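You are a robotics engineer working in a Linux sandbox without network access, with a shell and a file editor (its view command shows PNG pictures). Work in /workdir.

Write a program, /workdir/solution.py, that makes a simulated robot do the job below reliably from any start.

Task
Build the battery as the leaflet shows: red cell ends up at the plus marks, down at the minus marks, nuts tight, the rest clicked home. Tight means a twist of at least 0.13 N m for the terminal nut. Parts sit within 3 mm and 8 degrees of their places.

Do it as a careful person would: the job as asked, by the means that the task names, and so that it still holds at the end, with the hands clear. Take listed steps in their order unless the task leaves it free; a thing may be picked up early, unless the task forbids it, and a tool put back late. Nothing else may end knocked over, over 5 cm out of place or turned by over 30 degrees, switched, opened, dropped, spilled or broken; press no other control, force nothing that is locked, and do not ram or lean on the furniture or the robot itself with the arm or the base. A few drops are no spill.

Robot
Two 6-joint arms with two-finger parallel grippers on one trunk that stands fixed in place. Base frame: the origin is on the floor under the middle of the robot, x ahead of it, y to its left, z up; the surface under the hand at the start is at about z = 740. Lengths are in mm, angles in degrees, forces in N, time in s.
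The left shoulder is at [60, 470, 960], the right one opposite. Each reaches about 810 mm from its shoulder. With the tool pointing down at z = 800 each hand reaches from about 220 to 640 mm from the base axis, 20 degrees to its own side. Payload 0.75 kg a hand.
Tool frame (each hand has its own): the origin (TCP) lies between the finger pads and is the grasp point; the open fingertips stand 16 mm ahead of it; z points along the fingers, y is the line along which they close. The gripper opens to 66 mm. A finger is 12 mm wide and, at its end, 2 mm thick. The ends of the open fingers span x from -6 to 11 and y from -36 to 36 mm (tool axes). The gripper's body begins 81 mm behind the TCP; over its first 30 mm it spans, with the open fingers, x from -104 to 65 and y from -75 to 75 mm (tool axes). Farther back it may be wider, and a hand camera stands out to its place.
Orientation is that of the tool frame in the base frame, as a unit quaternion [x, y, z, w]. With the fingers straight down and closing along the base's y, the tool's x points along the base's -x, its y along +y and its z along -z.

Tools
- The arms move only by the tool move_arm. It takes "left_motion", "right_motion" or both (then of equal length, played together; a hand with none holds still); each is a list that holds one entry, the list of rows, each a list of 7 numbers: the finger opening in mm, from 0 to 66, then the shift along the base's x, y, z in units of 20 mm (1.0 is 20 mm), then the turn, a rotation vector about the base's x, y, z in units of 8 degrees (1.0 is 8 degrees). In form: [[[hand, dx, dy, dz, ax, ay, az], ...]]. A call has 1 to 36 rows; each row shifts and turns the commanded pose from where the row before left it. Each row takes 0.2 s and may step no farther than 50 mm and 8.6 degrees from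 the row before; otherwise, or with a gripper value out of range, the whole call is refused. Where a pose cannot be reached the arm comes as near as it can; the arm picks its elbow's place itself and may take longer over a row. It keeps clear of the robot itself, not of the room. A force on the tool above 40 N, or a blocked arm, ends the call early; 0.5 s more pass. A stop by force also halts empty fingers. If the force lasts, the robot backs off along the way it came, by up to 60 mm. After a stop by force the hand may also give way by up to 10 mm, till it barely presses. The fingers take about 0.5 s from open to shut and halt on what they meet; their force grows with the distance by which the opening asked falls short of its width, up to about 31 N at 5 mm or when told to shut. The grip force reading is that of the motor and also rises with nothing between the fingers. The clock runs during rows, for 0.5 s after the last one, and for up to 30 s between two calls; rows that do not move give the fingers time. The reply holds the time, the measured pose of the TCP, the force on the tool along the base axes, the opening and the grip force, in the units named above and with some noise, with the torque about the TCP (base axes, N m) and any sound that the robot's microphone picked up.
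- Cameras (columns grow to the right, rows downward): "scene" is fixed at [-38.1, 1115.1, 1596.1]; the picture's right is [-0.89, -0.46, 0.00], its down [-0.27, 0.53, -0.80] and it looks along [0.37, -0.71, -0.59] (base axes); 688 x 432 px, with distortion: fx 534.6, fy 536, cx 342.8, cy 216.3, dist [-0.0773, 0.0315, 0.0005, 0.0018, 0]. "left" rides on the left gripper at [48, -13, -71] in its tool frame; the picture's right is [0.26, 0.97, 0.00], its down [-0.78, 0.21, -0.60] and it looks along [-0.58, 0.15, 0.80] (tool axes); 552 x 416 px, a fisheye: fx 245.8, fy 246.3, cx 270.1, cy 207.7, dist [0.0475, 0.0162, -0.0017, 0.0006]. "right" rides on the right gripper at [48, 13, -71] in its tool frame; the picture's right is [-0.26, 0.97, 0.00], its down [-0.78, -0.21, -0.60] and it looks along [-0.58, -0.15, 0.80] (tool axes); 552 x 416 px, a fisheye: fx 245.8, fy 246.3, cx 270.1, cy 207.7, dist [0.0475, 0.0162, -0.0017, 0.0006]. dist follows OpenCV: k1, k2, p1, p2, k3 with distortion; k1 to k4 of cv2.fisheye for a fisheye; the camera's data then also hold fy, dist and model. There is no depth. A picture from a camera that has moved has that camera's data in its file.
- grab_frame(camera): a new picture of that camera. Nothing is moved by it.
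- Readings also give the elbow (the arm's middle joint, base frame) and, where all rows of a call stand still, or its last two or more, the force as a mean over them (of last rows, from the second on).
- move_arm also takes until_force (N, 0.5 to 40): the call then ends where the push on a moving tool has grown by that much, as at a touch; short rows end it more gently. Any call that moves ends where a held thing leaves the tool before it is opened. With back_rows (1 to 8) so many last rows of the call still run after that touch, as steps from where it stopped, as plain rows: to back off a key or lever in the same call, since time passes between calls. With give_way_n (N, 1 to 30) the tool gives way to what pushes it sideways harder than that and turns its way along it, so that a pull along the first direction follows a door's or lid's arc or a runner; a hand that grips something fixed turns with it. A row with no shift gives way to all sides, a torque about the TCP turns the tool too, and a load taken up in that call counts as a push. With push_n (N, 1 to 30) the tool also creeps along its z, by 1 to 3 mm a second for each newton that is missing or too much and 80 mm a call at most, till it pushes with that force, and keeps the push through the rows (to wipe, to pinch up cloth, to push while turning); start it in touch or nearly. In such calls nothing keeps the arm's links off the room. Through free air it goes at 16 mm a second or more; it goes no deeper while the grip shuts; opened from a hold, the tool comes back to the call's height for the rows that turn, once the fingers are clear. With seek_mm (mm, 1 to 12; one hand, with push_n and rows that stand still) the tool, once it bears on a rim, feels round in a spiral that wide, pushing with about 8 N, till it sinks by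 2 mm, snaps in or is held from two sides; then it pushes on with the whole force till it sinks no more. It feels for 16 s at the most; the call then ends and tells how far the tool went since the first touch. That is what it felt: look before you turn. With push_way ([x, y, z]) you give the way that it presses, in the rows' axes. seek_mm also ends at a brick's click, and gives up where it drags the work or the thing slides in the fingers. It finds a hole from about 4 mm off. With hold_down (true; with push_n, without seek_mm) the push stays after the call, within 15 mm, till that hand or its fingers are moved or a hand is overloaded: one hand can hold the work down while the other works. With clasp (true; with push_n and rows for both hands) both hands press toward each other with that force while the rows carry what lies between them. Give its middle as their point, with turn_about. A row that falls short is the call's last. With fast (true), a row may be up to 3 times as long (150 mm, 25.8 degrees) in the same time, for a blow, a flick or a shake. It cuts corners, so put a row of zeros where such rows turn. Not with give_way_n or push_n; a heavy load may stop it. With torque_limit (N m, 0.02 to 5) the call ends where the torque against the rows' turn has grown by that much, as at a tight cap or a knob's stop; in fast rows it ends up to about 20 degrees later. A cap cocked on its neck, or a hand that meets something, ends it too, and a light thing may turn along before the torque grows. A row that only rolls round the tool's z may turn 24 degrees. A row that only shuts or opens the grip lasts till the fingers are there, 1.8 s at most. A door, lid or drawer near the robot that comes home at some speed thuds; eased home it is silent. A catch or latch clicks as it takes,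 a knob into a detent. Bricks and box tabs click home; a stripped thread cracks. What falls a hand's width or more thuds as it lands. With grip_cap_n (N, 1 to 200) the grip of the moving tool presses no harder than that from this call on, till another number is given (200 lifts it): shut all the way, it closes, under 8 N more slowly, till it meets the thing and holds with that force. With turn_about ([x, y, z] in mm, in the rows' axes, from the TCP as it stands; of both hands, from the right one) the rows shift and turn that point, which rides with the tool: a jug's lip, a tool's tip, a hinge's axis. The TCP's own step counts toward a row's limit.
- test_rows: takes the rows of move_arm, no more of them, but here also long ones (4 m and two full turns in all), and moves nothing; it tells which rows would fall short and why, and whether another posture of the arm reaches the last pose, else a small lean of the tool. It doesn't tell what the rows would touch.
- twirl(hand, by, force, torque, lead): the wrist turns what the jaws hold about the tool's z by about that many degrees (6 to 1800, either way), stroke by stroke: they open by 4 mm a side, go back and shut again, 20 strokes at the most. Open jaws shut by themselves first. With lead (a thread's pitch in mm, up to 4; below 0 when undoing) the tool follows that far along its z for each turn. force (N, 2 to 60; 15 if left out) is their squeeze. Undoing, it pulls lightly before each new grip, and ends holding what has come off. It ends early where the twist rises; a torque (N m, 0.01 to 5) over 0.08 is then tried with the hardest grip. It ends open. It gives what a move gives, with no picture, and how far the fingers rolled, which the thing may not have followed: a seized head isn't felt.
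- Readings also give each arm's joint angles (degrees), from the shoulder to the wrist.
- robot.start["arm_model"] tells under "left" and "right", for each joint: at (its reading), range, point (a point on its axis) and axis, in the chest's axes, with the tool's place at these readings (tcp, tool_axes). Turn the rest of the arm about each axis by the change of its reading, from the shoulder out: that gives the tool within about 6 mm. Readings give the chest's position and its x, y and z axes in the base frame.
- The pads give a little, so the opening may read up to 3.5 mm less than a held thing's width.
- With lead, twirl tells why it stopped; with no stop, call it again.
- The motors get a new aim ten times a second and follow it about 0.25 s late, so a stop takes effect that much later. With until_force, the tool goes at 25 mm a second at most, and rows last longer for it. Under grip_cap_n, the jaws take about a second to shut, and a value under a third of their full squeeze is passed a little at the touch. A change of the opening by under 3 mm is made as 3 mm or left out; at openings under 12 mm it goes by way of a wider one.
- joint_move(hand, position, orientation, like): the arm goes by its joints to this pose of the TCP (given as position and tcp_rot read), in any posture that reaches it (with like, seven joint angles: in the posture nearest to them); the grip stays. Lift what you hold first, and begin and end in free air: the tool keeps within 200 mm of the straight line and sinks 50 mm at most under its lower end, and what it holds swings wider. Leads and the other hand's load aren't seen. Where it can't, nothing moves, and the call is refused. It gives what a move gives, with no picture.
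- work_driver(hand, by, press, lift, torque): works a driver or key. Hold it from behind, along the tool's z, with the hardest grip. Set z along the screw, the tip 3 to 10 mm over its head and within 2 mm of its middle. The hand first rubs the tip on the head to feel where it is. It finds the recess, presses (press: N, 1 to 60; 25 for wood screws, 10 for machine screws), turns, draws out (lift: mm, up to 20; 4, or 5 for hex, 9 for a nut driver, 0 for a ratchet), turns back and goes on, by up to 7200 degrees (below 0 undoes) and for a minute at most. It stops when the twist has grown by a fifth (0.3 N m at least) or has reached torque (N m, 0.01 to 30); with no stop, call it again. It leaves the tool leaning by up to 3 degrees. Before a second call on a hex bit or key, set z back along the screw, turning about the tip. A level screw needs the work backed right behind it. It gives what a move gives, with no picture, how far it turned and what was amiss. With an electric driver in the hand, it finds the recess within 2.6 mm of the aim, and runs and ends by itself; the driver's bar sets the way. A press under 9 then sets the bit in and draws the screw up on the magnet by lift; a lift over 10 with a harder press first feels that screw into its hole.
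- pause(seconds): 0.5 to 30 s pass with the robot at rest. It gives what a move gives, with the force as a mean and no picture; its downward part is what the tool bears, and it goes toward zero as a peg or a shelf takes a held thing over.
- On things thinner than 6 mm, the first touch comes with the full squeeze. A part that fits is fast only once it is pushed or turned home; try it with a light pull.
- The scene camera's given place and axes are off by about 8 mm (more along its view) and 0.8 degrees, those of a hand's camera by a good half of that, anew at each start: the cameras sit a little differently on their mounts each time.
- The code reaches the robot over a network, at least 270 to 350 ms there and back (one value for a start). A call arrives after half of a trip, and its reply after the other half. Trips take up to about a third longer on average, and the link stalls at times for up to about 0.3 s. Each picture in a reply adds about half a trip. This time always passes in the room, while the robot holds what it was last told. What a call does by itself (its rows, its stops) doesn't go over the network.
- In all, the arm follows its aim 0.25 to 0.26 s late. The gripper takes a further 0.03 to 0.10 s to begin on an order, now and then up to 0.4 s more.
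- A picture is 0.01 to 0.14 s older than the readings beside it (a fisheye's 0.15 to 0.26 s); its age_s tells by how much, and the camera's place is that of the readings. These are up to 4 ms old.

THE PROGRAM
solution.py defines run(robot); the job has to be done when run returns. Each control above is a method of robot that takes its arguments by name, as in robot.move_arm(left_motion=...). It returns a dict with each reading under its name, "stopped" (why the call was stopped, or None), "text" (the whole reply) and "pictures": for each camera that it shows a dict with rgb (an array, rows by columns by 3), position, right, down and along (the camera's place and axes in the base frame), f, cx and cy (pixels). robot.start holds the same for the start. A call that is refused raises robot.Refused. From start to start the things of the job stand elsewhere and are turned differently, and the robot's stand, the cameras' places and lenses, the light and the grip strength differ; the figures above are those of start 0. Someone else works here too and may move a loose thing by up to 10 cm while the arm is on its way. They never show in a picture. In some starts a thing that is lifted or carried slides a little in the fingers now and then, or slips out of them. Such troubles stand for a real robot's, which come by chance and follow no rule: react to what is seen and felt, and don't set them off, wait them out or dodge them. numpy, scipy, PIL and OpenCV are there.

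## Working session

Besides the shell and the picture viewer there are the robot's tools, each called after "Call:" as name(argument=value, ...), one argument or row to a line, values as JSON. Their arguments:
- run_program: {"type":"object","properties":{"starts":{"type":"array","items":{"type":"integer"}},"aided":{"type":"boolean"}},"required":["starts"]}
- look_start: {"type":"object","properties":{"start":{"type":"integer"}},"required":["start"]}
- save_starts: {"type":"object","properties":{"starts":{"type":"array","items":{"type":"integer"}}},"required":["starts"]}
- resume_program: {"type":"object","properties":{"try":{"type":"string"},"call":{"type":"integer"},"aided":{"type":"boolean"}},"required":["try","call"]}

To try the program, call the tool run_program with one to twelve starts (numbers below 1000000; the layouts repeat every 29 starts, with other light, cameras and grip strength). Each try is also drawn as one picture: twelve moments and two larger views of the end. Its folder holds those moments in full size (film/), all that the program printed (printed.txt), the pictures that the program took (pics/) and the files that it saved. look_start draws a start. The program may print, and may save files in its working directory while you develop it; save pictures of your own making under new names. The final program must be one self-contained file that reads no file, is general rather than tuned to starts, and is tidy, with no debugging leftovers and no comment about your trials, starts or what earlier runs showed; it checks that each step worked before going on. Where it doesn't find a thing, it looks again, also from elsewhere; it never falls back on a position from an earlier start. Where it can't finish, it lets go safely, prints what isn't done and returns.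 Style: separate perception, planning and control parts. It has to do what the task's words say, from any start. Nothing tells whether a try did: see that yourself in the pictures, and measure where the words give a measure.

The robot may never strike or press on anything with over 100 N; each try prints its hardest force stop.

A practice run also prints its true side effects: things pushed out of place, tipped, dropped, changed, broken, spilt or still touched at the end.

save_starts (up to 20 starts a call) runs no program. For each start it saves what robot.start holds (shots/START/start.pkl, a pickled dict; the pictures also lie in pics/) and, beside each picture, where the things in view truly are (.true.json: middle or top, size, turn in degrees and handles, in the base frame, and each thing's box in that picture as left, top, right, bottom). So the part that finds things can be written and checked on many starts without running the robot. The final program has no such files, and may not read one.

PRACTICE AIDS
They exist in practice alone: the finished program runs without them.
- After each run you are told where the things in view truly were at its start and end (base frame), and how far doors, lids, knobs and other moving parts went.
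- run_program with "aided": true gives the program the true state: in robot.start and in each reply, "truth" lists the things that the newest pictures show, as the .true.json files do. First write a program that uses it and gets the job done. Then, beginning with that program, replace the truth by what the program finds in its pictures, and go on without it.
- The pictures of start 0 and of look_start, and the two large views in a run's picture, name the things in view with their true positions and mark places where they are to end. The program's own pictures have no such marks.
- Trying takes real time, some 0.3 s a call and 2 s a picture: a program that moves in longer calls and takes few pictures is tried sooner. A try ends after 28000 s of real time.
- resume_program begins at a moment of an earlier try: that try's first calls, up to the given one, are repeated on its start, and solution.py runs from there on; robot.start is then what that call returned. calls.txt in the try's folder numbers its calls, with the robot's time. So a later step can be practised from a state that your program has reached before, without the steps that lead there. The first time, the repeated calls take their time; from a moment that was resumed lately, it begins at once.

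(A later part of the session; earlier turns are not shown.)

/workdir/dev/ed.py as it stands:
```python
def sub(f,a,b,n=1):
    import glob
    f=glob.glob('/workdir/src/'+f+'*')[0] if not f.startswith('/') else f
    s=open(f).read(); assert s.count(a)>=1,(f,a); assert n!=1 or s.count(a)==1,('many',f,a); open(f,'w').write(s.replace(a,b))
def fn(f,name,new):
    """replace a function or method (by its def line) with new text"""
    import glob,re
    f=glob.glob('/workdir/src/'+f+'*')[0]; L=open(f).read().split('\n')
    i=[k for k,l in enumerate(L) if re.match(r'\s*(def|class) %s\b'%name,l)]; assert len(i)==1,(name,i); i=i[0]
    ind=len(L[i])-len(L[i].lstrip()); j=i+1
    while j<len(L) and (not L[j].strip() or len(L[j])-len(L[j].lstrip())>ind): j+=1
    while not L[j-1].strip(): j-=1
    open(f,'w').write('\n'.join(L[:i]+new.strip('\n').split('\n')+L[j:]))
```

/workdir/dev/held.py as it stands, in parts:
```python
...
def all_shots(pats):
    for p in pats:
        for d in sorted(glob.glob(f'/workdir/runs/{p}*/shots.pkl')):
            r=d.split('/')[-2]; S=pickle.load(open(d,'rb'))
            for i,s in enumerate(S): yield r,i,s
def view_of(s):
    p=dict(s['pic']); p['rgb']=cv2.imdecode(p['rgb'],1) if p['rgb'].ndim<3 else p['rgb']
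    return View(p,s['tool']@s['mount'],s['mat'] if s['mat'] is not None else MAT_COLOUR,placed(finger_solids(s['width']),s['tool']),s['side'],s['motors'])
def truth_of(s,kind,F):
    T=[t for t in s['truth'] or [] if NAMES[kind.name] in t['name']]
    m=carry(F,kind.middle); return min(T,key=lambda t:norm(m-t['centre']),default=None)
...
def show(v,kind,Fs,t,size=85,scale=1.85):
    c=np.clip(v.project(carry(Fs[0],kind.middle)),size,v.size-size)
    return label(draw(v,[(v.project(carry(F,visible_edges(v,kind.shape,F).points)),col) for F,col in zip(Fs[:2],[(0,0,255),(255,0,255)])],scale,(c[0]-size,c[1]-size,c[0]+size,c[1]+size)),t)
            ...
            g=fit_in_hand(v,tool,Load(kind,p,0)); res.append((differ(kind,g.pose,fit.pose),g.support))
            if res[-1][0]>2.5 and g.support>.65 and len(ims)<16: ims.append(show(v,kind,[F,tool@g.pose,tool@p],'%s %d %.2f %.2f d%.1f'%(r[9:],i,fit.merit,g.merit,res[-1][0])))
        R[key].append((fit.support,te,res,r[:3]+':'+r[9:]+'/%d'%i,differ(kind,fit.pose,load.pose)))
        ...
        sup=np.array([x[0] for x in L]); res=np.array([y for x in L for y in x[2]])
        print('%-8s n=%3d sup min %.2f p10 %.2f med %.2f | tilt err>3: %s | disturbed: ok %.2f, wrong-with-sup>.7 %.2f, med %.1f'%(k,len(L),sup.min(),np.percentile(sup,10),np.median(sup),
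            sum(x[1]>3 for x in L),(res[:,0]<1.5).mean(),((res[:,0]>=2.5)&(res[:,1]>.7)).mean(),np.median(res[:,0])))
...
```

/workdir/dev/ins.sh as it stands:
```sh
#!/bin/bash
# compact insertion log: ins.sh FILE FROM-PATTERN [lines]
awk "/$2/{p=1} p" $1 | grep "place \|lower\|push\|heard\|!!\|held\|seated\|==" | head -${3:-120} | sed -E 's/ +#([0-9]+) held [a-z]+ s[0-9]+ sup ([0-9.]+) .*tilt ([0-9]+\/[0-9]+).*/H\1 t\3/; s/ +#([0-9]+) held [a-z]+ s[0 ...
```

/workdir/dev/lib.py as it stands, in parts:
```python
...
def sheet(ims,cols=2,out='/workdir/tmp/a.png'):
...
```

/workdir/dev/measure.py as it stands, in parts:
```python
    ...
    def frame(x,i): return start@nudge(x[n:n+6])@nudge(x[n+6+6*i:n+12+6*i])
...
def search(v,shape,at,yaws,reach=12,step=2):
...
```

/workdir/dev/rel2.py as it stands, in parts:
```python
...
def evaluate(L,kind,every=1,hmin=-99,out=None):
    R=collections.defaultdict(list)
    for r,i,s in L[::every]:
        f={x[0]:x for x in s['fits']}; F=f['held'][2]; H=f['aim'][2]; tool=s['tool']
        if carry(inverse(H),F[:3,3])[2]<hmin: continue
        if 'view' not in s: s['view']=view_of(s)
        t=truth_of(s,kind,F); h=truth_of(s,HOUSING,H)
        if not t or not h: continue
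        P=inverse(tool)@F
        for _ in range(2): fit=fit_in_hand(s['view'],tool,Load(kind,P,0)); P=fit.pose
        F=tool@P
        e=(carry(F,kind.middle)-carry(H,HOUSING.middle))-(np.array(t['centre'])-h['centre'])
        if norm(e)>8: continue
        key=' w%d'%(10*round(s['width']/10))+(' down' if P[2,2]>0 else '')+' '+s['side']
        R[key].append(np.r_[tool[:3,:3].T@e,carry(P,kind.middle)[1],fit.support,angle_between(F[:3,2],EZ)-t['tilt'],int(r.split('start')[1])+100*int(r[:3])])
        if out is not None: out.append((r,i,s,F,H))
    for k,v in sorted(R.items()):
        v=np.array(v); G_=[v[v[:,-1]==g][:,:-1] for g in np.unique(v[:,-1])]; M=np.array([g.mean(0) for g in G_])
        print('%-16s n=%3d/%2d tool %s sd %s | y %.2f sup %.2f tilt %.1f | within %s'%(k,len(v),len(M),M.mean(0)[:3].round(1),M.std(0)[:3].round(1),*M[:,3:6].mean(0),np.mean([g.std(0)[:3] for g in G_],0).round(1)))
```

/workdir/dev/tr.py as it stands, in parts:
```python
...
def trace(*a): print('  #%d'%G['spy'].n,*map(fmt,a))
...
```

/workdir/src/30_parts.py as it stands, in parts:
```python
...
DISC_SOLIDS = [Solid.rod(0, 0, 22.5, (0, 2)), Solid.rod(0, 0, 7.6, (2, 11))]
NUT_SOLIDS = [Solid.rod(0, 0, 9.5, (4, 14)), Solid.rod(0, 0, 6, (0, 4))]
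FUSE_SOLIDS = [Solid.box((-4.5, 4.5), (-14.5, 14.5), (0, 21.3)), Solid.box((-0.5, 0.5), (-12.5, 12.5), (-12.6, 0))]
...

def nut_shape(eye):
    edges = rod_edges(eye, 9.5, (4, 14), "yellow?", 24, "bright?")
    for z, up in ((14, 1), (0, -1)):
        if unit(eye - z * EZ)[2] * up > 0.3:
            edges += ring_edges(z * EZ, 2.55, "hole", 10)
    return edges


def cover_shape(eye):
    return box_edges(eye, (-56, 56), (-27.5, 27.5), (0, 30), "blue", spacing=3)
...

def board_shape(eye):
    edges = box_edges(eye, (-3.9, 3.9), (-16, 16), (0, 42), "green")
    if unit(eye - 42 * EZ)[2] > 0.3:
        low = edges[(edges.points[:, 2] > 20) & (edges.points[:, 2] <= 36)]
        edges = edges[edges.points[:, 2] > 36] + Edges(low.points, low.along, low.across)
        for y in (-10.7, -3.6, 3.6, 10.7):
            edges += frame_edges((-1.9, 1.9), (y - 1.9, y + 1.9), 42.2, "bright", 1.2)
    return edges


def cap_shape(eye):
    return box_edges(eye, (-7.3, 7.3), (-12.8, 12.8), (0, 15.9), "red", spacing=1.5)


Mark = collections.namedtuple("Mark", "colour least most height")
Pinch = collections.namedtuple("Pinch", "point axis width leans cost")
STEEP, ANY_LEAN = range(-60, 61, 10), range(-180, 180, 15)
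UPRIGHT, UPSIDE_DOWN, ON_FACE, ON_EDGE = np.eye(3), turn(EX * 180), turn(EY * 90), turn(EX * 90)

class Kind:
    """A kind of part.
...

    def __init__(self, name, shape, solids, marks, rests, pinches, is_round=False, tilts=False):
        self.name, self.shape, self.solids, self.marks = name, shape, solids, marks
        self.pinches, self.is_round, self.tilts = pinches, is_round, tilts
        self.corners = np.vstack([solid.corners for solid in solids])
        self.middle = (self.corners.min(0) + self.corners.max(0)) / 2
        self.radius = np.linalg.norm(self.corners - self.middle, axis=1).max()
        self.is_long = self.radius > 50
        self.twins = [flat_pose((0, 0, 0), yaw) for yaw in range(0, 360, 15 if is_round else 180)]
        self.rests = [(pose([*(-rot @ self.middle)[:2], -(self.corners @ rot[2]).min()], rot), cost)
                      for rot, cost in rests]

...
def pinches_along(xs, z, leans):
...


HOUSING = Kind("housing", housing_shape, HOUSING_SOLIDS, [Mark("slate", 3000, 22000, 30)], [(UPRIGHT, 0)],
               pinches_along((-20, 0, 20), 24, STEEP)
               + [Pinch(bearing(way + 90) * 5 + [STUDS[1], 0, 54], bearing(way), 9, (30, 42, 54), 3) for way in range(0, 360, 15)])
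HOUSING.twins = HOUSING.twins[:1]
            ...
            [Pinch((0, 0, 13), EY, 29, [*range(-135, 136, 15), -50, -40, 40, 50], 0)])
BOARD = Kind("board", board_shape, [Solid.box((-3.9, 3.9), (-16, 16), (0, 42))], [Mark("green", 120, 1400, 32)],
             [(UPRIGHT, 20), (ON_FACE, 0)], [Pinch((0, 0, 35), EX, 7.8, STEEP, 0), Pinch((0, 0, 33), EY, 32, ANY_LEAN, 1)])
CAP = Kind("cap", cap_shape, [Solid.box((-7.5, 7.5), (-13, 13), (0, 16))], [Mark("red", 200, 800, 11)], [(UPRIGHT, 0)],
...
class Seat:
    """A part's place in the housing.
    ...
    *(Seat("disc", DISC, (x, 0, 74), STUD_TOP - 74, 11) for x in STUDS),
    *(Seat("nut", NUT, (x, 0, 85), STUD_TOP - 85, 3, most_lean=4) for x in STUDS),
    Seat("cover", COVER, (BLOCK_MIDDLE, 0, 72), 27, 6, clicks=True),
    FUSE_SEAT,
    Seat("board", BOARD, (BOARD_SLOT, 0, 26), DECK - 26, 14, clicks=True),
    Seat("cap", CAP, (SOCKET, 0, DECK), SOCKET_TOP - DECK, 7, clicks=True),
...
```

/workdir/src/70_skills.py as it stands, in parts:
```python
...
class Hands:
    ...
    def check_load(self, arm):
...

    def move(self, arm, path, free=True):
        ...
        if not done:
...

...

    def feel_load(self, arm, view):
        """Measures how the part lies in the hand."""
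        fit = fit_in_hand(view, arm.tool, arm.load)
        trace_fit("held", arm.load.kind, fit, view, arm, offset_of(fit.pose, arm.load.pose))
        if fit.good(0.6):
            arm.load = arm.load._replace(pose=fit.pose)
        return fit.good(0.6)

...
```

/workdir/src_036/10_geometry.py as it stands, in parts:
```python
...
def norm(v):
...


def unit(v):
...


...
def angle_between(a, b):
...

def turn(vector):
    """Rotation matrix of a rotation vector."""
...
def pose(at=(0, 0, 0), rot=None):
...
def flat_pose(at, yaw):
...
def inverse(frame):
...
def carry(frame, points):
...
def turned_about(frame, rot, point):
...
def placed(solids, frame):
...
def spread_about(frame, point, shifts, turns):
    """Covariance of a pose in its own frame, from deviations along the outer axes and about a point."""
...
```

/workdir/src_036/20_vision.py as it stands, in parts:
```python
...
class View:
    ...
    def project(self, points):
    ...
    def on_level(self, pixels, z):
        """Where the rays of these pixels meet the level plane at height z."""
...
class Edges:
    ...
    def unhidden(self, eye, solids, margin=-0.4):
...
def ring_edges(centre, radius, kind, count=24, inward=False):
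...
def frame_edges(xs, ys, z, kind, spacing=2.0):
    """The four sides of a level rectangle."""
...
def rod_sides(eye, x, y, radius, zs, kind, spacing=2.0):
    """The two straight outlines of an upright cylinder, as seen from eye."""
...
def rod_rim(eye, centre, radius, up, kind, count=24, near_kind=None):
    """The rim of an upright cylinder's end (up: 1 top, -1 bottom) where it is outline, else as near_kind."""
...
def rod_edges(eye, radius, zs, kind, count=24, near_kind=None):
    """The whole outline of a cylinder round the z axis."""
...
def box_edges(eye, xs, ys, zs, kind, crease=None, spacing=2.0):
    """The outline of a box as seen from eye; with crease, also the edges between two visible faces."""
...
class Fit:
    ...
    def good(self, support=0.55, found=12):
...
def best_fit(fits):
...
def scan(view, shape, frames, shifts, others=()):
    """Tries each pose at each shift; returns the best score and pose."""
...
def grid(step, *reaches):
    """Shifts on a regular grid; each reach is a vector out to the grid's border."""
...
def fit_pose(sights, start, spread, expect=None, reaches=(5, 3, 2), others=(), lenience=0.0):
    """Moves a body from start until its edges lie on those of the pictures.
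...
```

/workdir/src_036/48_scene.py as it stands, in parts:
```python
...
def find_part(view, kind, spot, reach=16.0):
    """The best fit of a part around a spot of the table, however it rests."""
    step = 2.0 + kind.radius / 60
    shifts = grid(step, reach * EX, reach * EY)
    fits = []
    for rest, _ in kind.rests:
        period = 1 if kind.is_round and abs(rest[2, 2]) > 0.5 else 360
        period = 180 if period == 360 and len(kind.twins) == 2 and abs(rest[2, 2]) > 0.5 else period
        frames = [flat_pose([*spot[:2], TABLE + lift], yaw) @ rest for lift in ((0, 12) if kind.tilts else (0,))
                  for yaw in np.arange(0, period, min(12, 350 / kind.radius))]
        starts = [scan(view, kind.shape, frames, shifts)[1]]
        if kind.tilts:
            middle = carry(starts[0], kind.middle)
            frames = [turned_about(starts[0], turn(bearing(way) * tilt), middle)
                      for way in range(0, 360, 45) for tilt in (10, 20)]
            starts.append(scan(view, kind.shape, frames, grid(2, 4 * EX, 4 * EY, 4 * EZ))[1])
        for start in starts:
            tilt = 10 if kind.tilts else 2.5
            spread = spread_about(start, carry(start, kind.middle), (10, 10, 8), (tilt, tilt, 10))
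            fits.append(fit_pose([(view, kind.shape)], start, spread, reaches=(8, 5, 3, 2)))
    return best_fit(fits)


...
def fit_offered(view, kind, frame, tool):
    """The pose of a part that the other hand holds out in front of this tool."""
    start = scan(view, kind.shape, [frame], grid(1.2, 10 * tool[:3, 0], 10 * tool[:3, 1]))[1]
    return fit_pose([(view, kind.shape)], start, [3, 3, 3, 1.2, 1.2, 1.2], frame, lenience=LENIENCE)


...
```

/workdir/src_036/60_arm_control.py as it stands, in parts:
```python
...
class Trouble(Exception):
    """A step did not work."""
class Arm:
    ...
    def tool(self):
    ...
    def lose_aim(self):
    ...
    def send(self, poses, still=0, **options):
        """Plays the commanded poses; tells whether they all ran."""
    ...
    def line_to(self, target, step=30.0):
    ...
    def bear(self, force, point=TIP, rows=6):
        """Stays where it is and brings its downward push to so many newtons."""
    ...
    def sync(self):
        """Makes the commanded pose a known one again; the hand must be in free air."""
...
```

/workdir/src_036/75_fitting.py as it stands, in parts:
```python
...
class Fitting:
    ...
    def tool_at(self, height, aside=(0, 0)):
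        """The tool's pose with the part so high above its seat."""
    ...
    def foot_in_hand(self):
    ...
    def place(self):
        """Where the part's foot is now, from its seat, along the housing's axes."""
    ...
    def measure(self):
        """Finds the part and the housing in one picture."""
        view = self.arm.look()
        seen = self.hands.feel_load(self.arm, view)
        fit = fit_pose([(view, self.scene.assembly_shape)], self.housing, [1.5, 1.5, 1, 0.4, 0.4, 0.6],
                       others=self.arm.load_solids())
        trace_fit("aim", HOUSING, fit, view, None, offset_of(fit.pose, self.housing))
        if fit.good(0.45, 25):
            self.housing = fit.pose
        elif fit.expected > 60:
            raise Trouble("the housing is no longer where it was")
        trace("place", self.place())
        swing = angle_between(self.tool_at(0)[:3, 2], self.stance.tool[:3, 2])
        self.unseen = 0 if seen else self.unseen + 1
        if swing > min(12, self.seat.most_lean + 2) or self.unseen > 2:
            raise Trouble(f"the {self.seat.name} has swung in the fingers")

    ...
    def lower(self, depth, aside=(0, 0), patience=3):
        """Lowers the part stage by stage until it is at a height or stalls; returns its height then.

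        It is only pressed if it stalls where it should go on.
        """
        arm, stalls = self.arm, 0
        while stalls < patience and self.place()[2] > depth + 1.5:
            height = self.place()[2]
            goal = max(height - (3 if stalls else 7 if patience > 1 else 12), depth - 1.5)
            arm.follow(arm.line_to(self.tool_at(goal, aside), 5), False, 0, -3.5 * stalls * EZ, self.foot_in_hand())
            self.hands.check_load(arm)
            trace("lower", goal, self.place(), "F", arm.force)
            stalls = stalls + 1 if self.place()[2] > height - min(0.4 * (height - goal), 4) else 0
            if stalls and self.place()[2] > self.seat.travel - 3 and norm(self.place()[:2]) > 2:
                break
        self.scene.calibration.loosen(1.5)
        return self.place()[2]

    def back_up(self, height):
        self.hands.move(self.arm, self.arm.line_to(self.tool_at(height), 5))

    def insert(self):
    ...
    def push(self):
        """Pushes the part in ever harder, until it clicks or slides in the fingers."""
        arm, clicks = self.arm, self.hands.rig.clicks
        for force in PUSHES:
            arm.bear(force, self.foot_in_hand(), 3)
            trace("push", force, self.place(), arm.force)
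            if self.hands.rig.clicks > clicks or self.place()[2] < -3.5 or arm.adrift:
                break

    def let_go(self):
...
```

```bash
cd /workdir/dev; cat > att.py <<'E'
"""attempts at the mouth for each seat"""
import sys,glob,re,collections
D=collections.defaultdict(list)
for r in sys.argv[1:]:
  for f in sorted(glob.glob(f'/workdir/runs/{r}*/log.txt')):
    n=0; prev=''; last=0
    for l in open(f):
        if ' lower ' in l and ' lower ' not in prev: n+=1
        if re.search(' lower | place ',l): prev=l
        m=re.match(r'== checkpoint (\d+) ([a-z ]+) t=',l)
        if m: D[m[2]].append((n,int(m[1])-last)); n=0; prev=''; last=int(m[1])
for k,v in D.items(): print('%-11s'%k,'n=%d'%len(v),'attempts',dict(sorted(collections.Counter(x[0] for x in v).items())),'calls med',sorted(x[1] for x in v)[len(v)//2],'max',max(x[1] for x in v))
E
python3 att.py 036; for s in 7 2 0 10; do echo "--- $s";  bash ins.sh ../runs/036_start$s/log.txt "checkpoint.*disc" 400 90000 | sed 's/.*== checkpoint [0-9]* disc/D/' | cut -c1-1500; done
```

```text
ready       n=12 attempts {0: 12} calls med 59 max 59
placed      n=9 attempts {0: 9} calls med 44 max 101
plus cell   n=36 attempts {2: 34, 3: 2} calls med 37 max 56
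minus cell  n=36 attempts {2: 34, 3: 2} calls med 56 max 79
spacer      n=9 attempts {1: 9} calls med 40 max 79
disc        n=18 attempts {1: 14, 2: 2, 3: 1, 6: 1} calls med 34 max 99
nut         n=16 attempts {1: 14, 2: 1, 3: 1} calls med 122 max 179
cover       n=7 attempts {1: 7} calls med 39 max 73
fuse        n=5 attempts {1: 3, 2: 2} calls med 50 max 170
board       n=4 attempts {1: 1, 2: 1, 3: 1, 8: 1} calls med 62 max 125
cap         n=3 attempts {1: 3} calls med 35 max 51
--- 7
D t=982 real 881 H527 t1/1 H530 t1/0 H532 t0/0  [0.2 0.2 19.5] L[0.5 -1.0 8.5]1.9 L[0.7 -0.3 6.5]12.4 L[0.5 -0.3 6.5]15.0 L[0.0 0.2 5.6]16.6 H537 t1/0  [1.0 -0.2 5.8] H539 t0/1  [-2.0 0.6 13.8] H541 t0/0  [1.3 -0.0 6.7] H545 t1/0  [-1.2 0.3 12.5] L[-0.2 0.9 6.0]5.0 L[-0.4 1.1 6.0]12.3 L[-0.4 1.2 6.0]11.4 L[-0.4 1.2 5.9]14.0 H551 t1/0  [0.8 -0.3 5.9] H553 t0/1  [1.0 -0.5 6.5] L[-1.2 0.6 4.3]-0.1 L[-1.3 0.5 4.3]-1.9 L[-1.3 0.6 4.2]10.6 H557 t1/0  [0.7 -0.2 5.4] seated nut s167 sup 0.84 37 [266.9 34.1 832.7] err [5.9 -1.9 0.7] tilt 1/0 [0.3 -0.2 -1.2 0.2 0.4 -0.0] == checkpoint 648 nut t=1315 real 1362 H659 t1/1 H662 t0/1 H664 t0/1  [-1.5 -0.6 18.2] H668 t0/1  [-0.1 -0.6 10.0] L[-1.4 0.5 8.3]5.7 L[-1.6 0.7 8.3]6.7 L[-1.6 0.8 8.2]13.3 H672 t1/2  [-1.6 0.6 8.1] H674 t1/1  [0.8 0.0 10.9] H678 t1/1  [-0.6 1.5 13.0] H680 t1/1  [-0.5 -0.0 10.6] L[0.3 0.2 5.7]10.6 L[0.1 0.3 5.7]15.0 L[0.1 0.3 5.7]13.2 L[0.1 0.4 5.7]12.0 H685 t1/0  [0.1 -1.1 5.5] H687 t1/0  [-1.2 -0.6 10.1] H691 t1/0  [2.3 0.0 12.1] H693 t1/0  [1.2 -0.1 12.7] L[-0.1 1.4 8.4]2.9 L[-0.8 2.3 8.3]8.9 H696 t1/1  [-0.5 2.0 8.3] H698 t1/1  [0.5 1.7 11.5] H700 t1/1  [-1.9 1.1 12.7] H704 t1/0  [-0.4 -0.9 11.3] L[-2.0 0.8 7.9]8.4 H708 t1/1  [-1.7 0.4 8.3] H710 t2/1  [1.2 -2.0 10.2] H714 t1/1  [0.3 1.6 11.5] L[0.2 1.5 8.2]7.2 L[-0.2 1.7 8.1]11.4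 L[-0.3 1.9 8.1]9.6 L[-0.3 1.9 8.1]13.8 H719 t1/1  [-0.2 1.7 8.2] H721 t2/1  [1.8 -0.3 10.8] H725 t1/1  [-0.1 -1.1 12.6] L[1.6 -1.3 5.2]5.4 L[1.4 -1.1 5.1]15.1 L[1.3 -1.1 5.1]14.4 L[1.3 -1.

--- 2
D t=1057 real 940 H572 t88/89 H574 t59/61 H586 t59/60 H588 t0/1 H590 t1/2  [1.0 0.0 18.2] H594 t1/2  [1.6 -0.4 10.3] H598 t1/2  [2.1 0.3 10.7] L[0.3 -0.5 4.1]8.2 L[0.6 -0.5 4.0]9.2 L[0.7 -0.4 4.0]11.2 L[0.7 -0.4 4.0]15.7 H606 t0/0  [0.4 -0.3 4.1] seated nut s180 sup 0.93 41 [271.2 24.2 832.8] err [1.2 0.2 0.8] tilt 1/0 [-0.2 -0.2 -0.1 0.4 -0.0 -0.0] == checkpoint 716 nut t=1442 real 1476 H728 t179/1 H730 t90/90 H746 t89/90 H748 t0/179 H750 t1/179  [-0.8 -1.3 18.6] H754 t1/179  [-2.6 -0.2 9.4] H758 t1/179  [-0.2 0.8 11.0] L[1.0 0.6 4.6]3.8 L[2.5 1.1 3.8]9.0 L[2.7 1.2 3.7]6.4 L[2.2 1.0 3.6]11.4 H764 t42/174  [1.5 0.7 6.2] !!Trouble the nut has swung in the fingers | complete:215 fit:230 insert:118 measure:72 H766 t42/174 H768 t1/144 !!Trouble something lies under the nut | complete:215 fit:227 bring:208 set_aside:180 put_down:228 H772 t0/147 H775 t1/147 !!Trouble something lies under the nut | complete:215 fit:227 bring:208 set_aside:180 put_down:228 H779 t1/147 H781 t1/147 !!Trouble something lies under the nut | complete:215 fit:227 bring:208 set_aside:180 put_down:228 H785 t0/148 H787 t1/147 !!Trouble something lies under the nut | complete:215 fit:227 bring:208 set_aside:180 put_down:228 H791 t1/147 H793 t1/147 !!Trouble something lies under the nut | complete:215 fit:227 bring:208 set_aside:180 put_down:228 H797 t0/147 H799 t1/147 !!Trouble something lies under the nut | complete:215 fit:227 bring:208 set_aside:180 put_down:228 !! giving up a step failed again and again H8

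--- 0
D t=1226 real 1079 H669 t0/0 H671 t1/0 H673 t0/1  [-0.8 -0.2 23.9] H677 t0/1  [1.4 -0.2 13.3] H679 t1/1  [0.0 -0.6 12.1] L[0.9 -1.0 6.9]2.7 L[0.6 -0.4 4.8]11.3 L[0.7 -0.5 4.8]14.0 L[0.6 -0.5 4.8]14.0 H684 t1/0  [-0.1 0.0 4.7] seated nut s205 sup 0.89 39 [270.5 -28.3 833.1] err [4.5 0.7 1.1] tilt 1/0 [0.2 0.0 0.7 0.2 0.5 0.0] == checkpoint 770 nut t=1517 real 1447 H783 t0/0 H785 t1/1 H787 t1/1  [-0.0 0.1 18.5] L[-0.3 -0.4 10.4]1.4 L[0.0 -0.6 4.8]7.5 L[1.3 -0.8 3.8]9.6 L[1.3 -0.7 3.8]9.3 L[1.4 -0.8 3.7]14.9 H793 t1/0  [0.1 -0.4 4.4] seated nut s224 sup 0.87 39 [281.9 27.0 832.7] err [3.9 1.0 0.7] tilt 0/0 [-0.1 -0.1 0.8 0.3 -0.6 -0.0] == checkpoint 900 nut t=1832 real 1911 H915 t1/1 H917 t0/0 H919 t1/1  [-0.7 3.4 36.2] H923 t0/0  [-0.9 -0.6 30.6] H927 t0/0  [-0.3 0.4 31.7] L[-0.8 0.7 24.9]1.1 L[-1.4 -0.4 19.5]1.8 L[-1.3 -0.6 13.5]2.4 L[-1.5 -0.9 8.3]1.9 L[-1.3 -0.5 2.7]2.5 L[-1.6 -0.5 2.6]5.1 L[-1.7 -0.6 2.5]7.7 L[-1.9 -0.6 2.4]9.7 push 9 [-2.0 -0.4 2.5] [-1.5 3.0 10.3] push 15 [-1.9 -0.5 2.2] [-1.4 2.1 15.2] move_arm 1906.2 ['heard: snap'] push 20 [-1.6 -0.8 1.3] [0.4 -0.3 17.7] seated cover s234 sup 1.00 85 [277.6 0.1 828.3] err [4.6 1.1 1.3] tilt 1/1 yaw 0.3 [0.4 0.2 0.1 0.5 0.5 0.6] == checkpoint 944 cover t=1917 real 1988 H956 H959 H978 H981 H998 H1000 H1015 H1017 H1032 H1034 !!Trouble the fuse cannot be brought to its seat | complete:215 fit:227 bring:209 H1049 H1051 H1068 H1070 H1085 H1087 H1104 H1106 H1122 H1124 !!Trouble the fuse cannot be brought to its seat | complet

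--- 10
D t=1234 real 1074 H642 t0/0 H644 t0/0 H646 t1/1  [-1.9 2.4 19.9] H648 t0/1  [-0.3 1.1 11.1] H652 t2/1  [0.9 4.5 13.2] L[-0.7 -0.4 6.1]6.4 L[-0.7 -0.1 6.1]12.5 L[-0.8 0.0 5.9]12.1 L[-0.6 0.0 5.9]10.6 H659 t0/0  [-0.3 -0.4 5.0] seated nut s200 sup 0.75 33 [266.3 29.2 832.4] err [0.3 -1.8 0.4] tilt 0/0 [0.5 -0.4 -0.4 0.7 1.4 -0.0] == checkpoint 748 nut t=1551 real 1494 H760 t1/1 H763 t0/1 H765 t1/1  [0.3 1.0 16.7] H769 t1/1  [0.4 0.0 11.0] L[-0.0 1.3 7.0]2.7 L[0.0 1.0 5.2]9.1 L[0.0 0.9 5.2]8.4 L[0.0 1.0 5.2]13.3 H774 t0/0  [0.1 -0.5 5.6] seated nut s220 sup 0.86 38 [309.2 -4.4 830.8] err [-0.8 -4.4 -1.2] tilt 1/0 [-0.0 -0.0 0.2 0.0 -0.1 0.0] == checkpoint 894 nut t=1895 real 2024 H906 t1/1 H909 t0/0 H911 t0/0  [-0.9 -1.9 35.8] H914 t0/0  [-0.4 -0.2 29.3] L[0.2 0.5 21.4]1.5 L[0.3 0.7 12.8]2.4 L[-0.2 0.7 3.4]1.7 L[0.3 0.5 2.8]12.3 L[0.5 0.5 2.7]13.0 move_arm 1950.0 ['heard: snap'] L[0.2 0.2 1.6]14.9 seated cover s229 sup 0.88 89 [290.4 14.6 826.1] err [1.4 -2.4 -0.9] tilt 0/0 yaw -0.7 [-0.1 1.3 -1.6 -0.7 -0.1 -1.2] == checkpoint 927 cover t=1964 real 2087 H940 H942 !!Trouble no fuse was found | complete:215 fit:227 bring:196 fetch:190 H1004 H1006 H1024 H1026 H1047 H1050 H1067 H1069 H1071  [0.7 -2.5 21.4] H1075  [-0.6 -2.7 14.1] H1079  [0.5 -0.3 17.8] L[-1.1 1.9 15.4]0.8 H1081  [-1.0 1.7 15.7] H1083  [0.1 0.6 21.3] L[-0.9 -0.4 15.6]2.2 L[0.9 1.4 12.0]2.3 L[0.7 1.7 12.0]8.2 L[0.6 1.7 11.8]8.2 L[0.1 0.4 8.9]8.3 L[0.2 0.4 6.9]6.1 L[0.0 0.8 6.1]8.2 L[-0.0 0.9 5.7]11.2 push 9 [-0.0 0.9
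```

```bash
cd /workdir/dev; cat > /tmp/e4.py <<'E'
import sys; sys.path.insert(0,'/workdir/dev')
from ed import *
fn('30_','board_shape','''
def board_shape(eye):
    edges = box_edges(eye, (-3.75, 3.75), (-15.8, 15.8), (0.2, 41.9), "green?", spacing=1.5)
    if unit(eye - 42 * EZ)[2] > 0.3:
        for y in (-10.5, -3.5, 3.5, 10.5):
            edges += frame_edges((-1.85, 1.85), (y - 1.85, y + 1.85), 42.15, "bright", 1.2)
    return edges


def loose_board_shape(eye):
    """A standing board has its foot in a holder."""
    edges = board_shape(eye)
    edges.kinds = np.where(edges.kinds == "green?", "green", edges.kinds)
    if unit(eye - 42 * EZ)[2] > 0.3:
        edges.kinds = np.where(edges.points[:, 2] > 36, edges.kinds, "any")
        return edges[edges.points[:, 2] > 20]
    return edges
''')
sub('30_','''is_round=False, tilts=False):
        self.name, self.shape, self.solids, self.marks = name, shape, solids, marks
''','''is_round=False, tilts=False, held_shape=None):
        self.name, self.shape, self.held_shape, self.solids, self.marks = name, shape, held_shape or shape, solids, marks
''')
sub('30_','''BOARD = Kind("board", board_shape,''','''BOARD = Kind("board", loose_board_shape,''')
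sub('30_','''Pinch((0, 0, 33), EY, 32, ANY_LEAN, 1)])''','''Pinch((0, 0, 33), EY, 32, ANY_LEAN, 1)],
             held_shape=board_shape)''')
sub('30_','''pinches_along((-20, 0, 20), 24, STEEP)''','''pinches_along((0, 20), 24, STEEP)''')
sub('30_','''(30, 42, 54), 3)''','''(30, 42, 54), 2)''')
sub('30_','''Seat("board", BOARD, (BOARD_SLOT, 0, 26), DECK - 26, 14, clicks=True)''','''Seat("board", BOARD, (BOARD_SLOT, 0, 26), DECK - 26, 11.5, clicks=True)''')
fn('48_','fit_in_hand','''
def fit_in_hand(view, tool, load, others=()):
    """The pose of a held part in the tool's frame. Between the pads it can only slide and swing."""
    shape, expect = load.kind.held_shape, tool @ load.pose

    def fit_from(start, spread):
        return fit_pose([(view, shape)], start, spread_about(load.pose, TIP, *spread), expect, others=others, lenience=LENIENCE)

    fit = fit_from(expect, ((1.5, 0.3, 1.5), (1.0, 2.0, 0.8)))
    shifts = grid(1.2, 11 * tool[:3, 0], 11 * tool[:3, 2])
    for enough, reach in ((0.88, 32), (0.55, 92)):
        if fit.merit < enough:
            starts = sorted((scan(view, shape, [tool @ turned_about(load.pose, turn(EY * swing), TIP)], shifts, others)
                             for swing in range(-reach, reach + 1, 4)), key=lambda start: -start[0])
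            slid = best_fit(fit_from(start, ((5, 0.4, 5), (1.5, reach / 2, 1.0))) for _, start in starts[:4])
            fit = slid if slid.good(0.7) and slid.merit > fit.merit + 0.06 else fit
    fit.pose = inverse(tool) @ fit.pose
    return fit
''')
sub('48_','''    start = scan(view, kind.shape, [frame], grid(1.2, 10 * tool[:3, 0], 10 * tool[:3, 1]))[1]
    return fit_pose([(view, kind.shape)], start,''','''    start = scan(view, kind.held_shape, [frame], grid(1.2, 10 * tool[:3, 0], 10 * tool[:3, 1]))[1]
    return fit_pose([(view, kind.held_shape)], start,''')
sub('70_','''    def feel_load(self, arm, view):''','''    def feel_load(self, arm, view, others=()):''')
sub('70_','''fit_in_hand(view, arm.tool, arm.load)''','''fit_in_hand(view, arm.tool, arm.load, others)''')
sub('75_','''        seen = self.hands.feel_load(self.arm, view)
''','''        seen = self.hands.feel_load(self.arm, view, placed(HOUSING.solids[:1], self.housing))
''')
fn('75_','insert','''
    def seek(self):
        """Lets the robot feel round for the mouth, with the part bearing lightly on its rim."""
        self.arm.send([], 2, push_n=4, seek_mm=3, push_way=[0, 0, -1])
        self.arm.lose_aim()
        trace("sought", self.place(), self.hands.rig.reply["stopped"])
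        self.hands.check_load(self.arm)

    def is_caught(self):
        """Whether the part is seen to be in its seat's mouth."""
        self.measure()
        aside, height = norm(self.place()[:2]), self.place()[2]
        return height + 0.8 * aside * (self.seat.kind is NUT) < self.seat.caught

    def insert(self):
        """Gets the part into its seat's mouth and down as far as it goes freely, feeling round if it catches."""
        seat = self.seat
        for aside in SEARCH:
            if self.place()[2] > seat.travel + 20:
                self.aim(self.top, 2.0)
                if self.lower(seat.travel + 7, patience=1) > seat.travel + 12:
                    self.back_up(self.top)
                    continue
            self.aim(seat.travel + 4, 0.8, aside)
            if self.lower(seat.release, aside) < min(seat.caught, seat.release + 3) or self.is_caught():
                return
            if seat.kind in (BOARD, FUSE) and norm(self.place()[:2]) < 3.5:
                self.seek()
                if self.is_caught():
                    return
            self.back_up(seat.travel + 6)
        raise Trouble(f"the {seat.name} does not go into its seat")
''')
sub('75_','''        self.hands.move(self.arm, self.arm.line_to(self.tool_at(height), 5))
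''','''        self.hands.move(self.arm, self.arm.line_to(self.tool_at(height + 4 * self.arm.adrift), 5))
        if self.arm.adrift:
            self.arm.sync()
''')
sub('75_','''            if stalls and self.place()[2] > self.seat.travel - 3 and norm(self.place()[:2]) > 2:
                break
''','''            on_rim = stalls and self.place()[2] > self.seat.travel - 3
            if on_rim and (norm(self.place()[:2]) > 2 or stalls > 1 and self.seat.kind is BOARD):
                break
''')
sub('30_','''STUD_TOP - 85, 3, most_lean=4)''','''STUD_TOP - 85, 7.8, most_lean=4)''')
E
python3 /tmp/e4.py; grep -n "NUT_START\|caught" ../src/*.py | cut -c1-170
```

```text
../src/30_parts.py:168:    The part first meets the rest when it is travel above that place, and it is safely in below caught.
../src/30_parts.py:173:    def __init__(self, name, kind, at, travel, caught, rot=UPRIGHT, release=0, most_lean=46, clicks=False):
../src/30_parts.py:175:        self.travel, self.caught, self.release = travel, caught, release
../src/75_fitting.py:116:    def is_caught(self):
../src/75_fitting.py:120:        return height + 0.8 * aside * (self.seat.kind is NUT) < self.seat.caught
../src/75_fitting.py:132:            if self.lower(seat.release, aside) < min(seat.caught, seat.release + 3) or self.is_caught():
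../src/75_fitting.py:136:                if self.is_caught():
../src/77_screwing.py:5:NUT_START, NUT_LEAD, STROKE, MOST_STROKES = 5.0, 0.8, 140.0, 16
../src/77_screwing.py:63:        nut = shifted(self.seat.pose, max(NUT_START - self.turned / 360 * NUT_LEAD, 0) * EZ)
```

```bash
cd /workdir/dev; python3 - <<'E'
from ed import *
sub('75_','''            arm.bear(force, self.foot_in_hand(), 3)
            trace("push", force, self.place(), arm.force)
            if self.hands.rig.clicks > clicks or self.place()[2] < -3.5 or arm.adrift:
                break
''','''            done = arm.bear(force, self.foot_in_hand(), 3)
            trace("push", force, self.place(), arm.force)
            if not done or self.hands.rig.clicks > clicks or self.place()[2] < -3.5 or norm(self.place()[:2] - start) > 3:
                break
''')
sub('75_','''        arm, clicks = self.arm, self.hands.rig.clicks
        for force in PUSHES:''','''        arm, clicks, start = self.arm, self.hands.rig.clicks, self.place()[:2]
        for force in PUSHES:''')
E
cat > v_nut.py <<'E'
from held import *
import os
fn='/workdir/tmp/nuts.pkl'
if not os.path.exists(fn):
    L=[]
    for r,i,s in all_shots(['034','035','036','037']):
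        f=[x for x in s.get('fits',[]) if x[1]=='nut' and x[0] in('look','again','hover','held','offered')]
        if f and not any(x[0]=='aim' for x in s['fits']): L.append((r,i,s,f[0]))
    pickle.dump(L,open(fn,'wb'))
L=pickle.load(open(fn,'rb'))
if __name__=='__main__':
  ims=[]
  for r,i,s,f in L:
    t=truth_of(s,NUT,f[2])
    if r=='036_start2' and len(ims)<24:
        v=view_of(s); ims.append(show(v,NUT,[f[2]],'%d %s %.0f/%s z%.0f'%(i,f[0],angle_between(f[2][:3,2],EZ),t and t['tilt'],t['centre'][2] if t else 0),42,3.6))
  sheet(ims,6); print(len(L))
E
python3 v_nut.py; python3 - <<'E'
import json,glob
for s in range(29):
    T={}
    for f in glob.glob(f'/workdir/shots/{s}/**/*.true.json',recursive=True):
        d=json.load(open(f))
        for t in (d if isinstance(d,list) else d.get('things',[])):
            if t['tilt']>3 or t['foot_top_z'][0]>741.5 and 'cell'!=t['name'][-4:]: T[tuple(t['centre'])]=(t['name'].split()[-1],t['tilt'],t['foot_top_z'][0]-740)
    print(s,*T.values(),end=' | ')
E
```

```text
143
0 ('spacer', 0, 13.0) | 1 | 2 ('nut', 0, 14.0) ('nut', 90, 0.0) | 3 ('fuse', 90, 0.0) | 4 ('nut', 0, 14.0) | 5 ('spacer', 19, 0.0) | 6 ('spacer', 13, 3.0) ('disc', 22, -3.0) | 7 ('spacer', 13, 1.0) | 8 ('nut', 0, 14.0) | 9 ('spacer', 10, 0.0) | 10 | 11 | 12 ('spacer', 9, 0.0) ('nut', 180, 0.0) | 13 ('spacer', 11, 0.0) | 14 | 15 | 16 ('spacer', 10, 0.0) | 17 ('nut', 0, 14.0) ('nut', 0, 14.0) | 18 ('spacer', 7, 0.0) ('disc', 0, 14.0) | 19 ('nut', 0, 14.0) | 20 ('spacer', 9, 3.0) ('nut', 90, 0.0) ('nut', 0, 14.0) | 21 | 22 ('spacer', 16, 4.0) ('disc', 21, -3.0) ('nut', 0, 14.0) ('nut', 0, 14.0) | 23 ('spacer', 11, 0.0) ('nut', 0, 14.0) | 24 | 25 ('nut', 0, 14.0) | 26 ('nut', 0, 14.0) ('nut', 180, 0.0) | 27 | 28 ('nut', 0, 14.0) | 
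```

View /workdir/tmp/a.png

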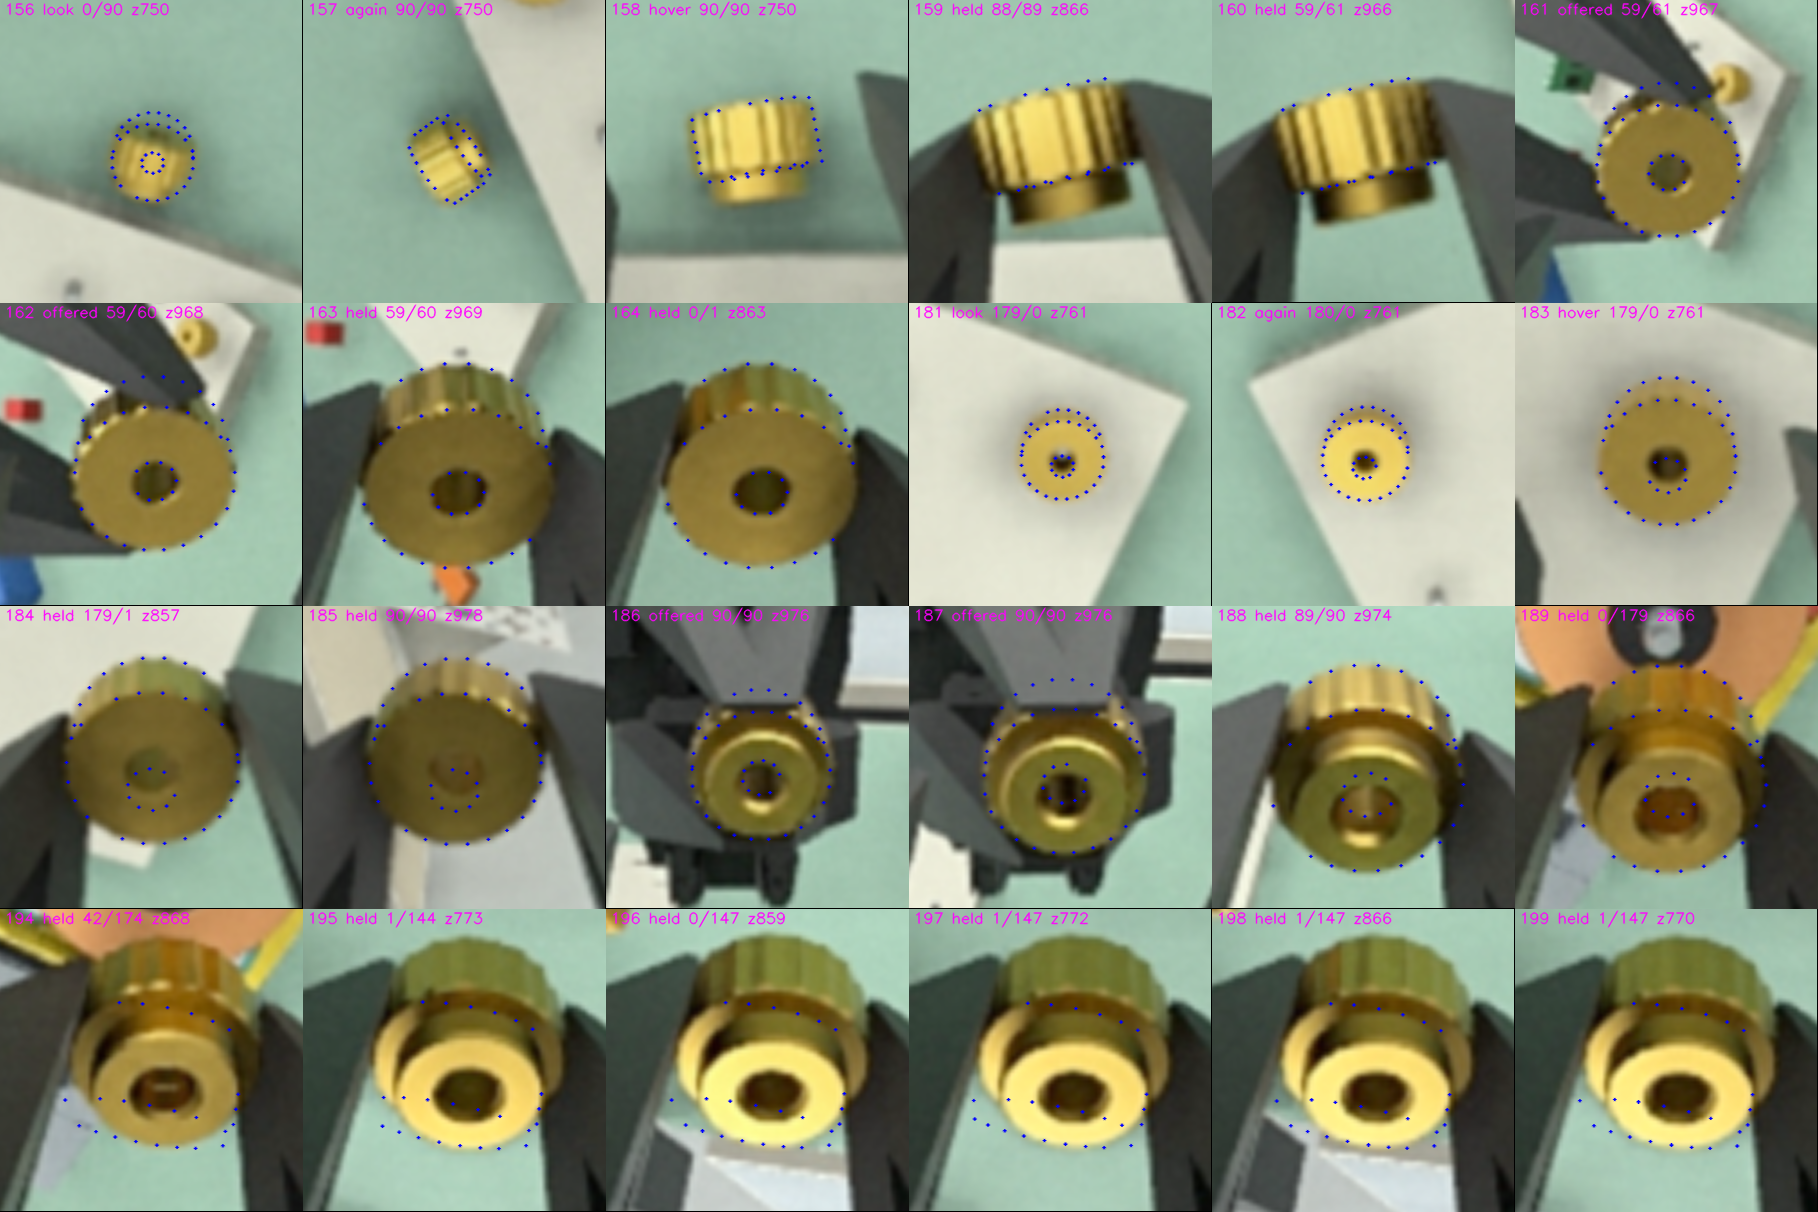

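```bash
cd /workdir/dev; cat > /tmp/e5.py <<'E'
import sys; sys.path.insert(0,'/workdir/dev')
from ed import *
fn('30_','nut_shape','''
def nut_shape(eye):
    edges = rod_edges(eye, 9.5, (4, 14), "yellow?", 24, "bright?")
    edges += rod_sides(eye, 0, 0, 6.5, (0, 4), "any") + rod_rim(eye, 0 * EZ, 6.5, -1, "any", 16, "any")
    for z, up, radius in ((14, 1, 2.55), (0, -1, 3.0)):
        if unit(eye - z * EZ)[2] * up > 0.3:
            edges += ring_edges(z * EZ, radius, "hole?", 10)
    return edges.unhidden(eye, NUT_SOLIDS)
''')
sub('30_','Solid.rod(0, 0, 6, (0, 4))]','Solid.rod(0, 0, 6.5, (0, 4))]')
sub('48_','''        frames = [flat_pose([*spot[:2], TABLE + lift], yaw) @ rest for lift in ((0, 12) if kind.tilts else (0,))
''','''        lifts = (0, 13) if kind.tilts or kind is NUT and period == 1 else (0,)
        frames = [flat_pose([*spot[:2], TABLE + lift], yaw) @ rest for lift in lifts
''')
E
python3 /tmp/e5.py; cat > t_nut.py <<'E'
from v_nut import *
rng=np.random.default_rng(0); ims=[]; R=collections.defaultdict(list)
for r,i,s,f in L:
    t=truth_of(s,NUT,f[2])
    if not t or norm(carry(f[2],NUT.middle)-t['centre'])>25: continue
    v=view_of(s); tool=s['tool']
    if f[0] in('look','again'):
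        blob=v.on_level([v.project(carry(f[2],NUT.middle))],TABLE+12)[0]
        ms=[]
        for rest in list(NUT.rests):
            keep=NUT.rests; NUT.rests=[rest]; g=find_part(v,NUT,blob+np.r_[rng.uniform(-3,3,2),0]); NUT.rests=keep; ms.append(g)
        k=[0,180,90].index(int(round(t['tilt']/90)*90)); good=ms[k]; other=best_fit(m for j,m in enumerate(ms) if j!=k)
        R['table %d z%d'%(t['tilt'],t['centre'][2])].append(good.merit-other.merit)
        if good.merit-other.merit<.03: ims.append(show(v,NUT,[good.pose,other.pose],'%s %d %.2f %.2f t%.0f'%(r[9:],i,good.merit,other.merit,angle_between(other.pose[:3,2],EZ)),42,3.6))
    elif f[0]=='held':
        P=inverse(tool)@f[2]
        if abs(angle_between(f[2][:3,2],EZ)-t['tilt'])>120: P=turned_about(P,turn(EY*180),carry(P,9*EZ))
        a=fit_in_hand(v,tool,Load(NUT,P,0)); b=fit_in_hand(v,tool,Load(NUT,turned_about(P,turn(EY*180),carry(P,9*EZ)),0))
        R['held %d'%(round(angle_between(a.pose[:3,2],-EZ)/45)*45)].append(a.merit-b.merit); R['held sup'].append(a.support)
        if a.merit-b.merit<.03 or a.support<.7: ims.append(show(v,NUT,[tool@a.pose,tool@b.pose],'%s %d %.2f %.2f'%(r[9:],i,a.merit,b.merit),42,3.6))
for k,x in sorted(R.items()): print(k,len(x),np.sort(x)[:8],'med %.2f'%np.median(x))
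if ims: sheet(ims[:18],6)
E
python3 t_nut.py
```

```text
held 0 54 [-0.03  0.12  0.15  0.15  0.15  0.15  0.16  0.16] med 0.23
held 135 2 [-0.05  0.07] med 0.01
held 180 18 [-0.14 -0.05  0.04  0.12  0.16  0.32  0.35  0.36] med 0.40
held sup 74 [0.6  0.7  0.76 0.76 0.76 0.77 0.79 0.79] med 0.92
table 0 z747 30 [0.11 0.2  0.2  0.22 0.23 0.23 0.23 0.24] med 0.26
table 0 z761 8 [0.23 0.24 0.27 0.27 0.29 0.29 0.31 0.33] med 0.28
table 180 z747 2 [-0.    0.04] med 0.02
table 90 z750 2 [0.16 0.26] med 0.21
```

View /workdir/tmp/a.png

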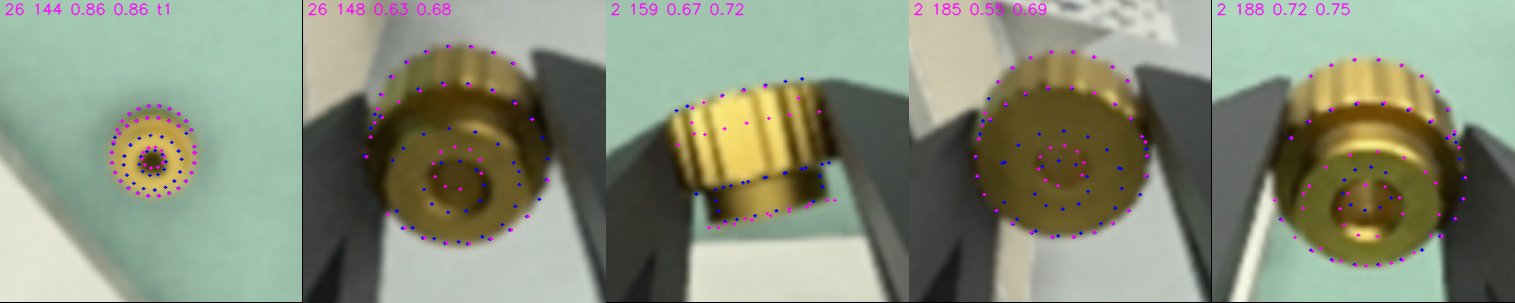

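```bash
cd /workdir/dev; cat > t_nut2.py <<'E'
from v_nut import *
R=collections.defaultdict(list)
for r,i,s,f in L:
    t=truth_of(s,NUT,f[2])
    if not t or f[0]!='held' or abs(t['tilt']-90)<20: continue
    v=view_of(s); tool=s['tool']; P=inverse(tool)@f[2]
    if abs(P[2,2])<.7: continue
    if abs(angle_between(f[2][:3,2],EZ)-t['tilt'])>120: P=turned_about(P,turn(EY*180),carry(P,9*EZ))
    a=fit_in_hand(v,tool,Load(NUT,P,0)); b=fit_in_hand(v,tool,Load(NUT,turned_about(P,turn(EY*180),carry(P,9*EZ)),0))
    R[P[2,2]>0].append((a.merit-b.merit,a.found-b.found))
for k,x in R.items():
    x=np.array(x); print('collar up' if k else 'upright',len(x))
    for w in (0,.004,.008,.012): print('  ',w,np.sort(x[:,0]+w*x[:,1])[:7])
E
python3 t_nut2.py
```

```text
collar up 16
   0 [0.04 0.12 0.16 0.32 0.35 0.36 0.4 ]
   0.004 [0.08 0.18 0.24 0.42 0.47 0.48 0.52]
   0.008 [0.12 0.25 0.32 0.52 0.58 0.6  0.64]
   0.012 [0.17 0.31 0.4  0.62 0.69 0.72 0.75]
upright 52
   0 [0.12 0.15 0.15 0.15 0.16 0.16 0.17]
   0.004 [0.11 0.13 0.13 0.13 0.13 0.14 0.15]
   0.008 [0.08 0.1  0.1  0.12 0.12 0.14 0.15]
   0.012 [0.04 0.07 0.08 0.1  0.1  0.12 0.13]
```

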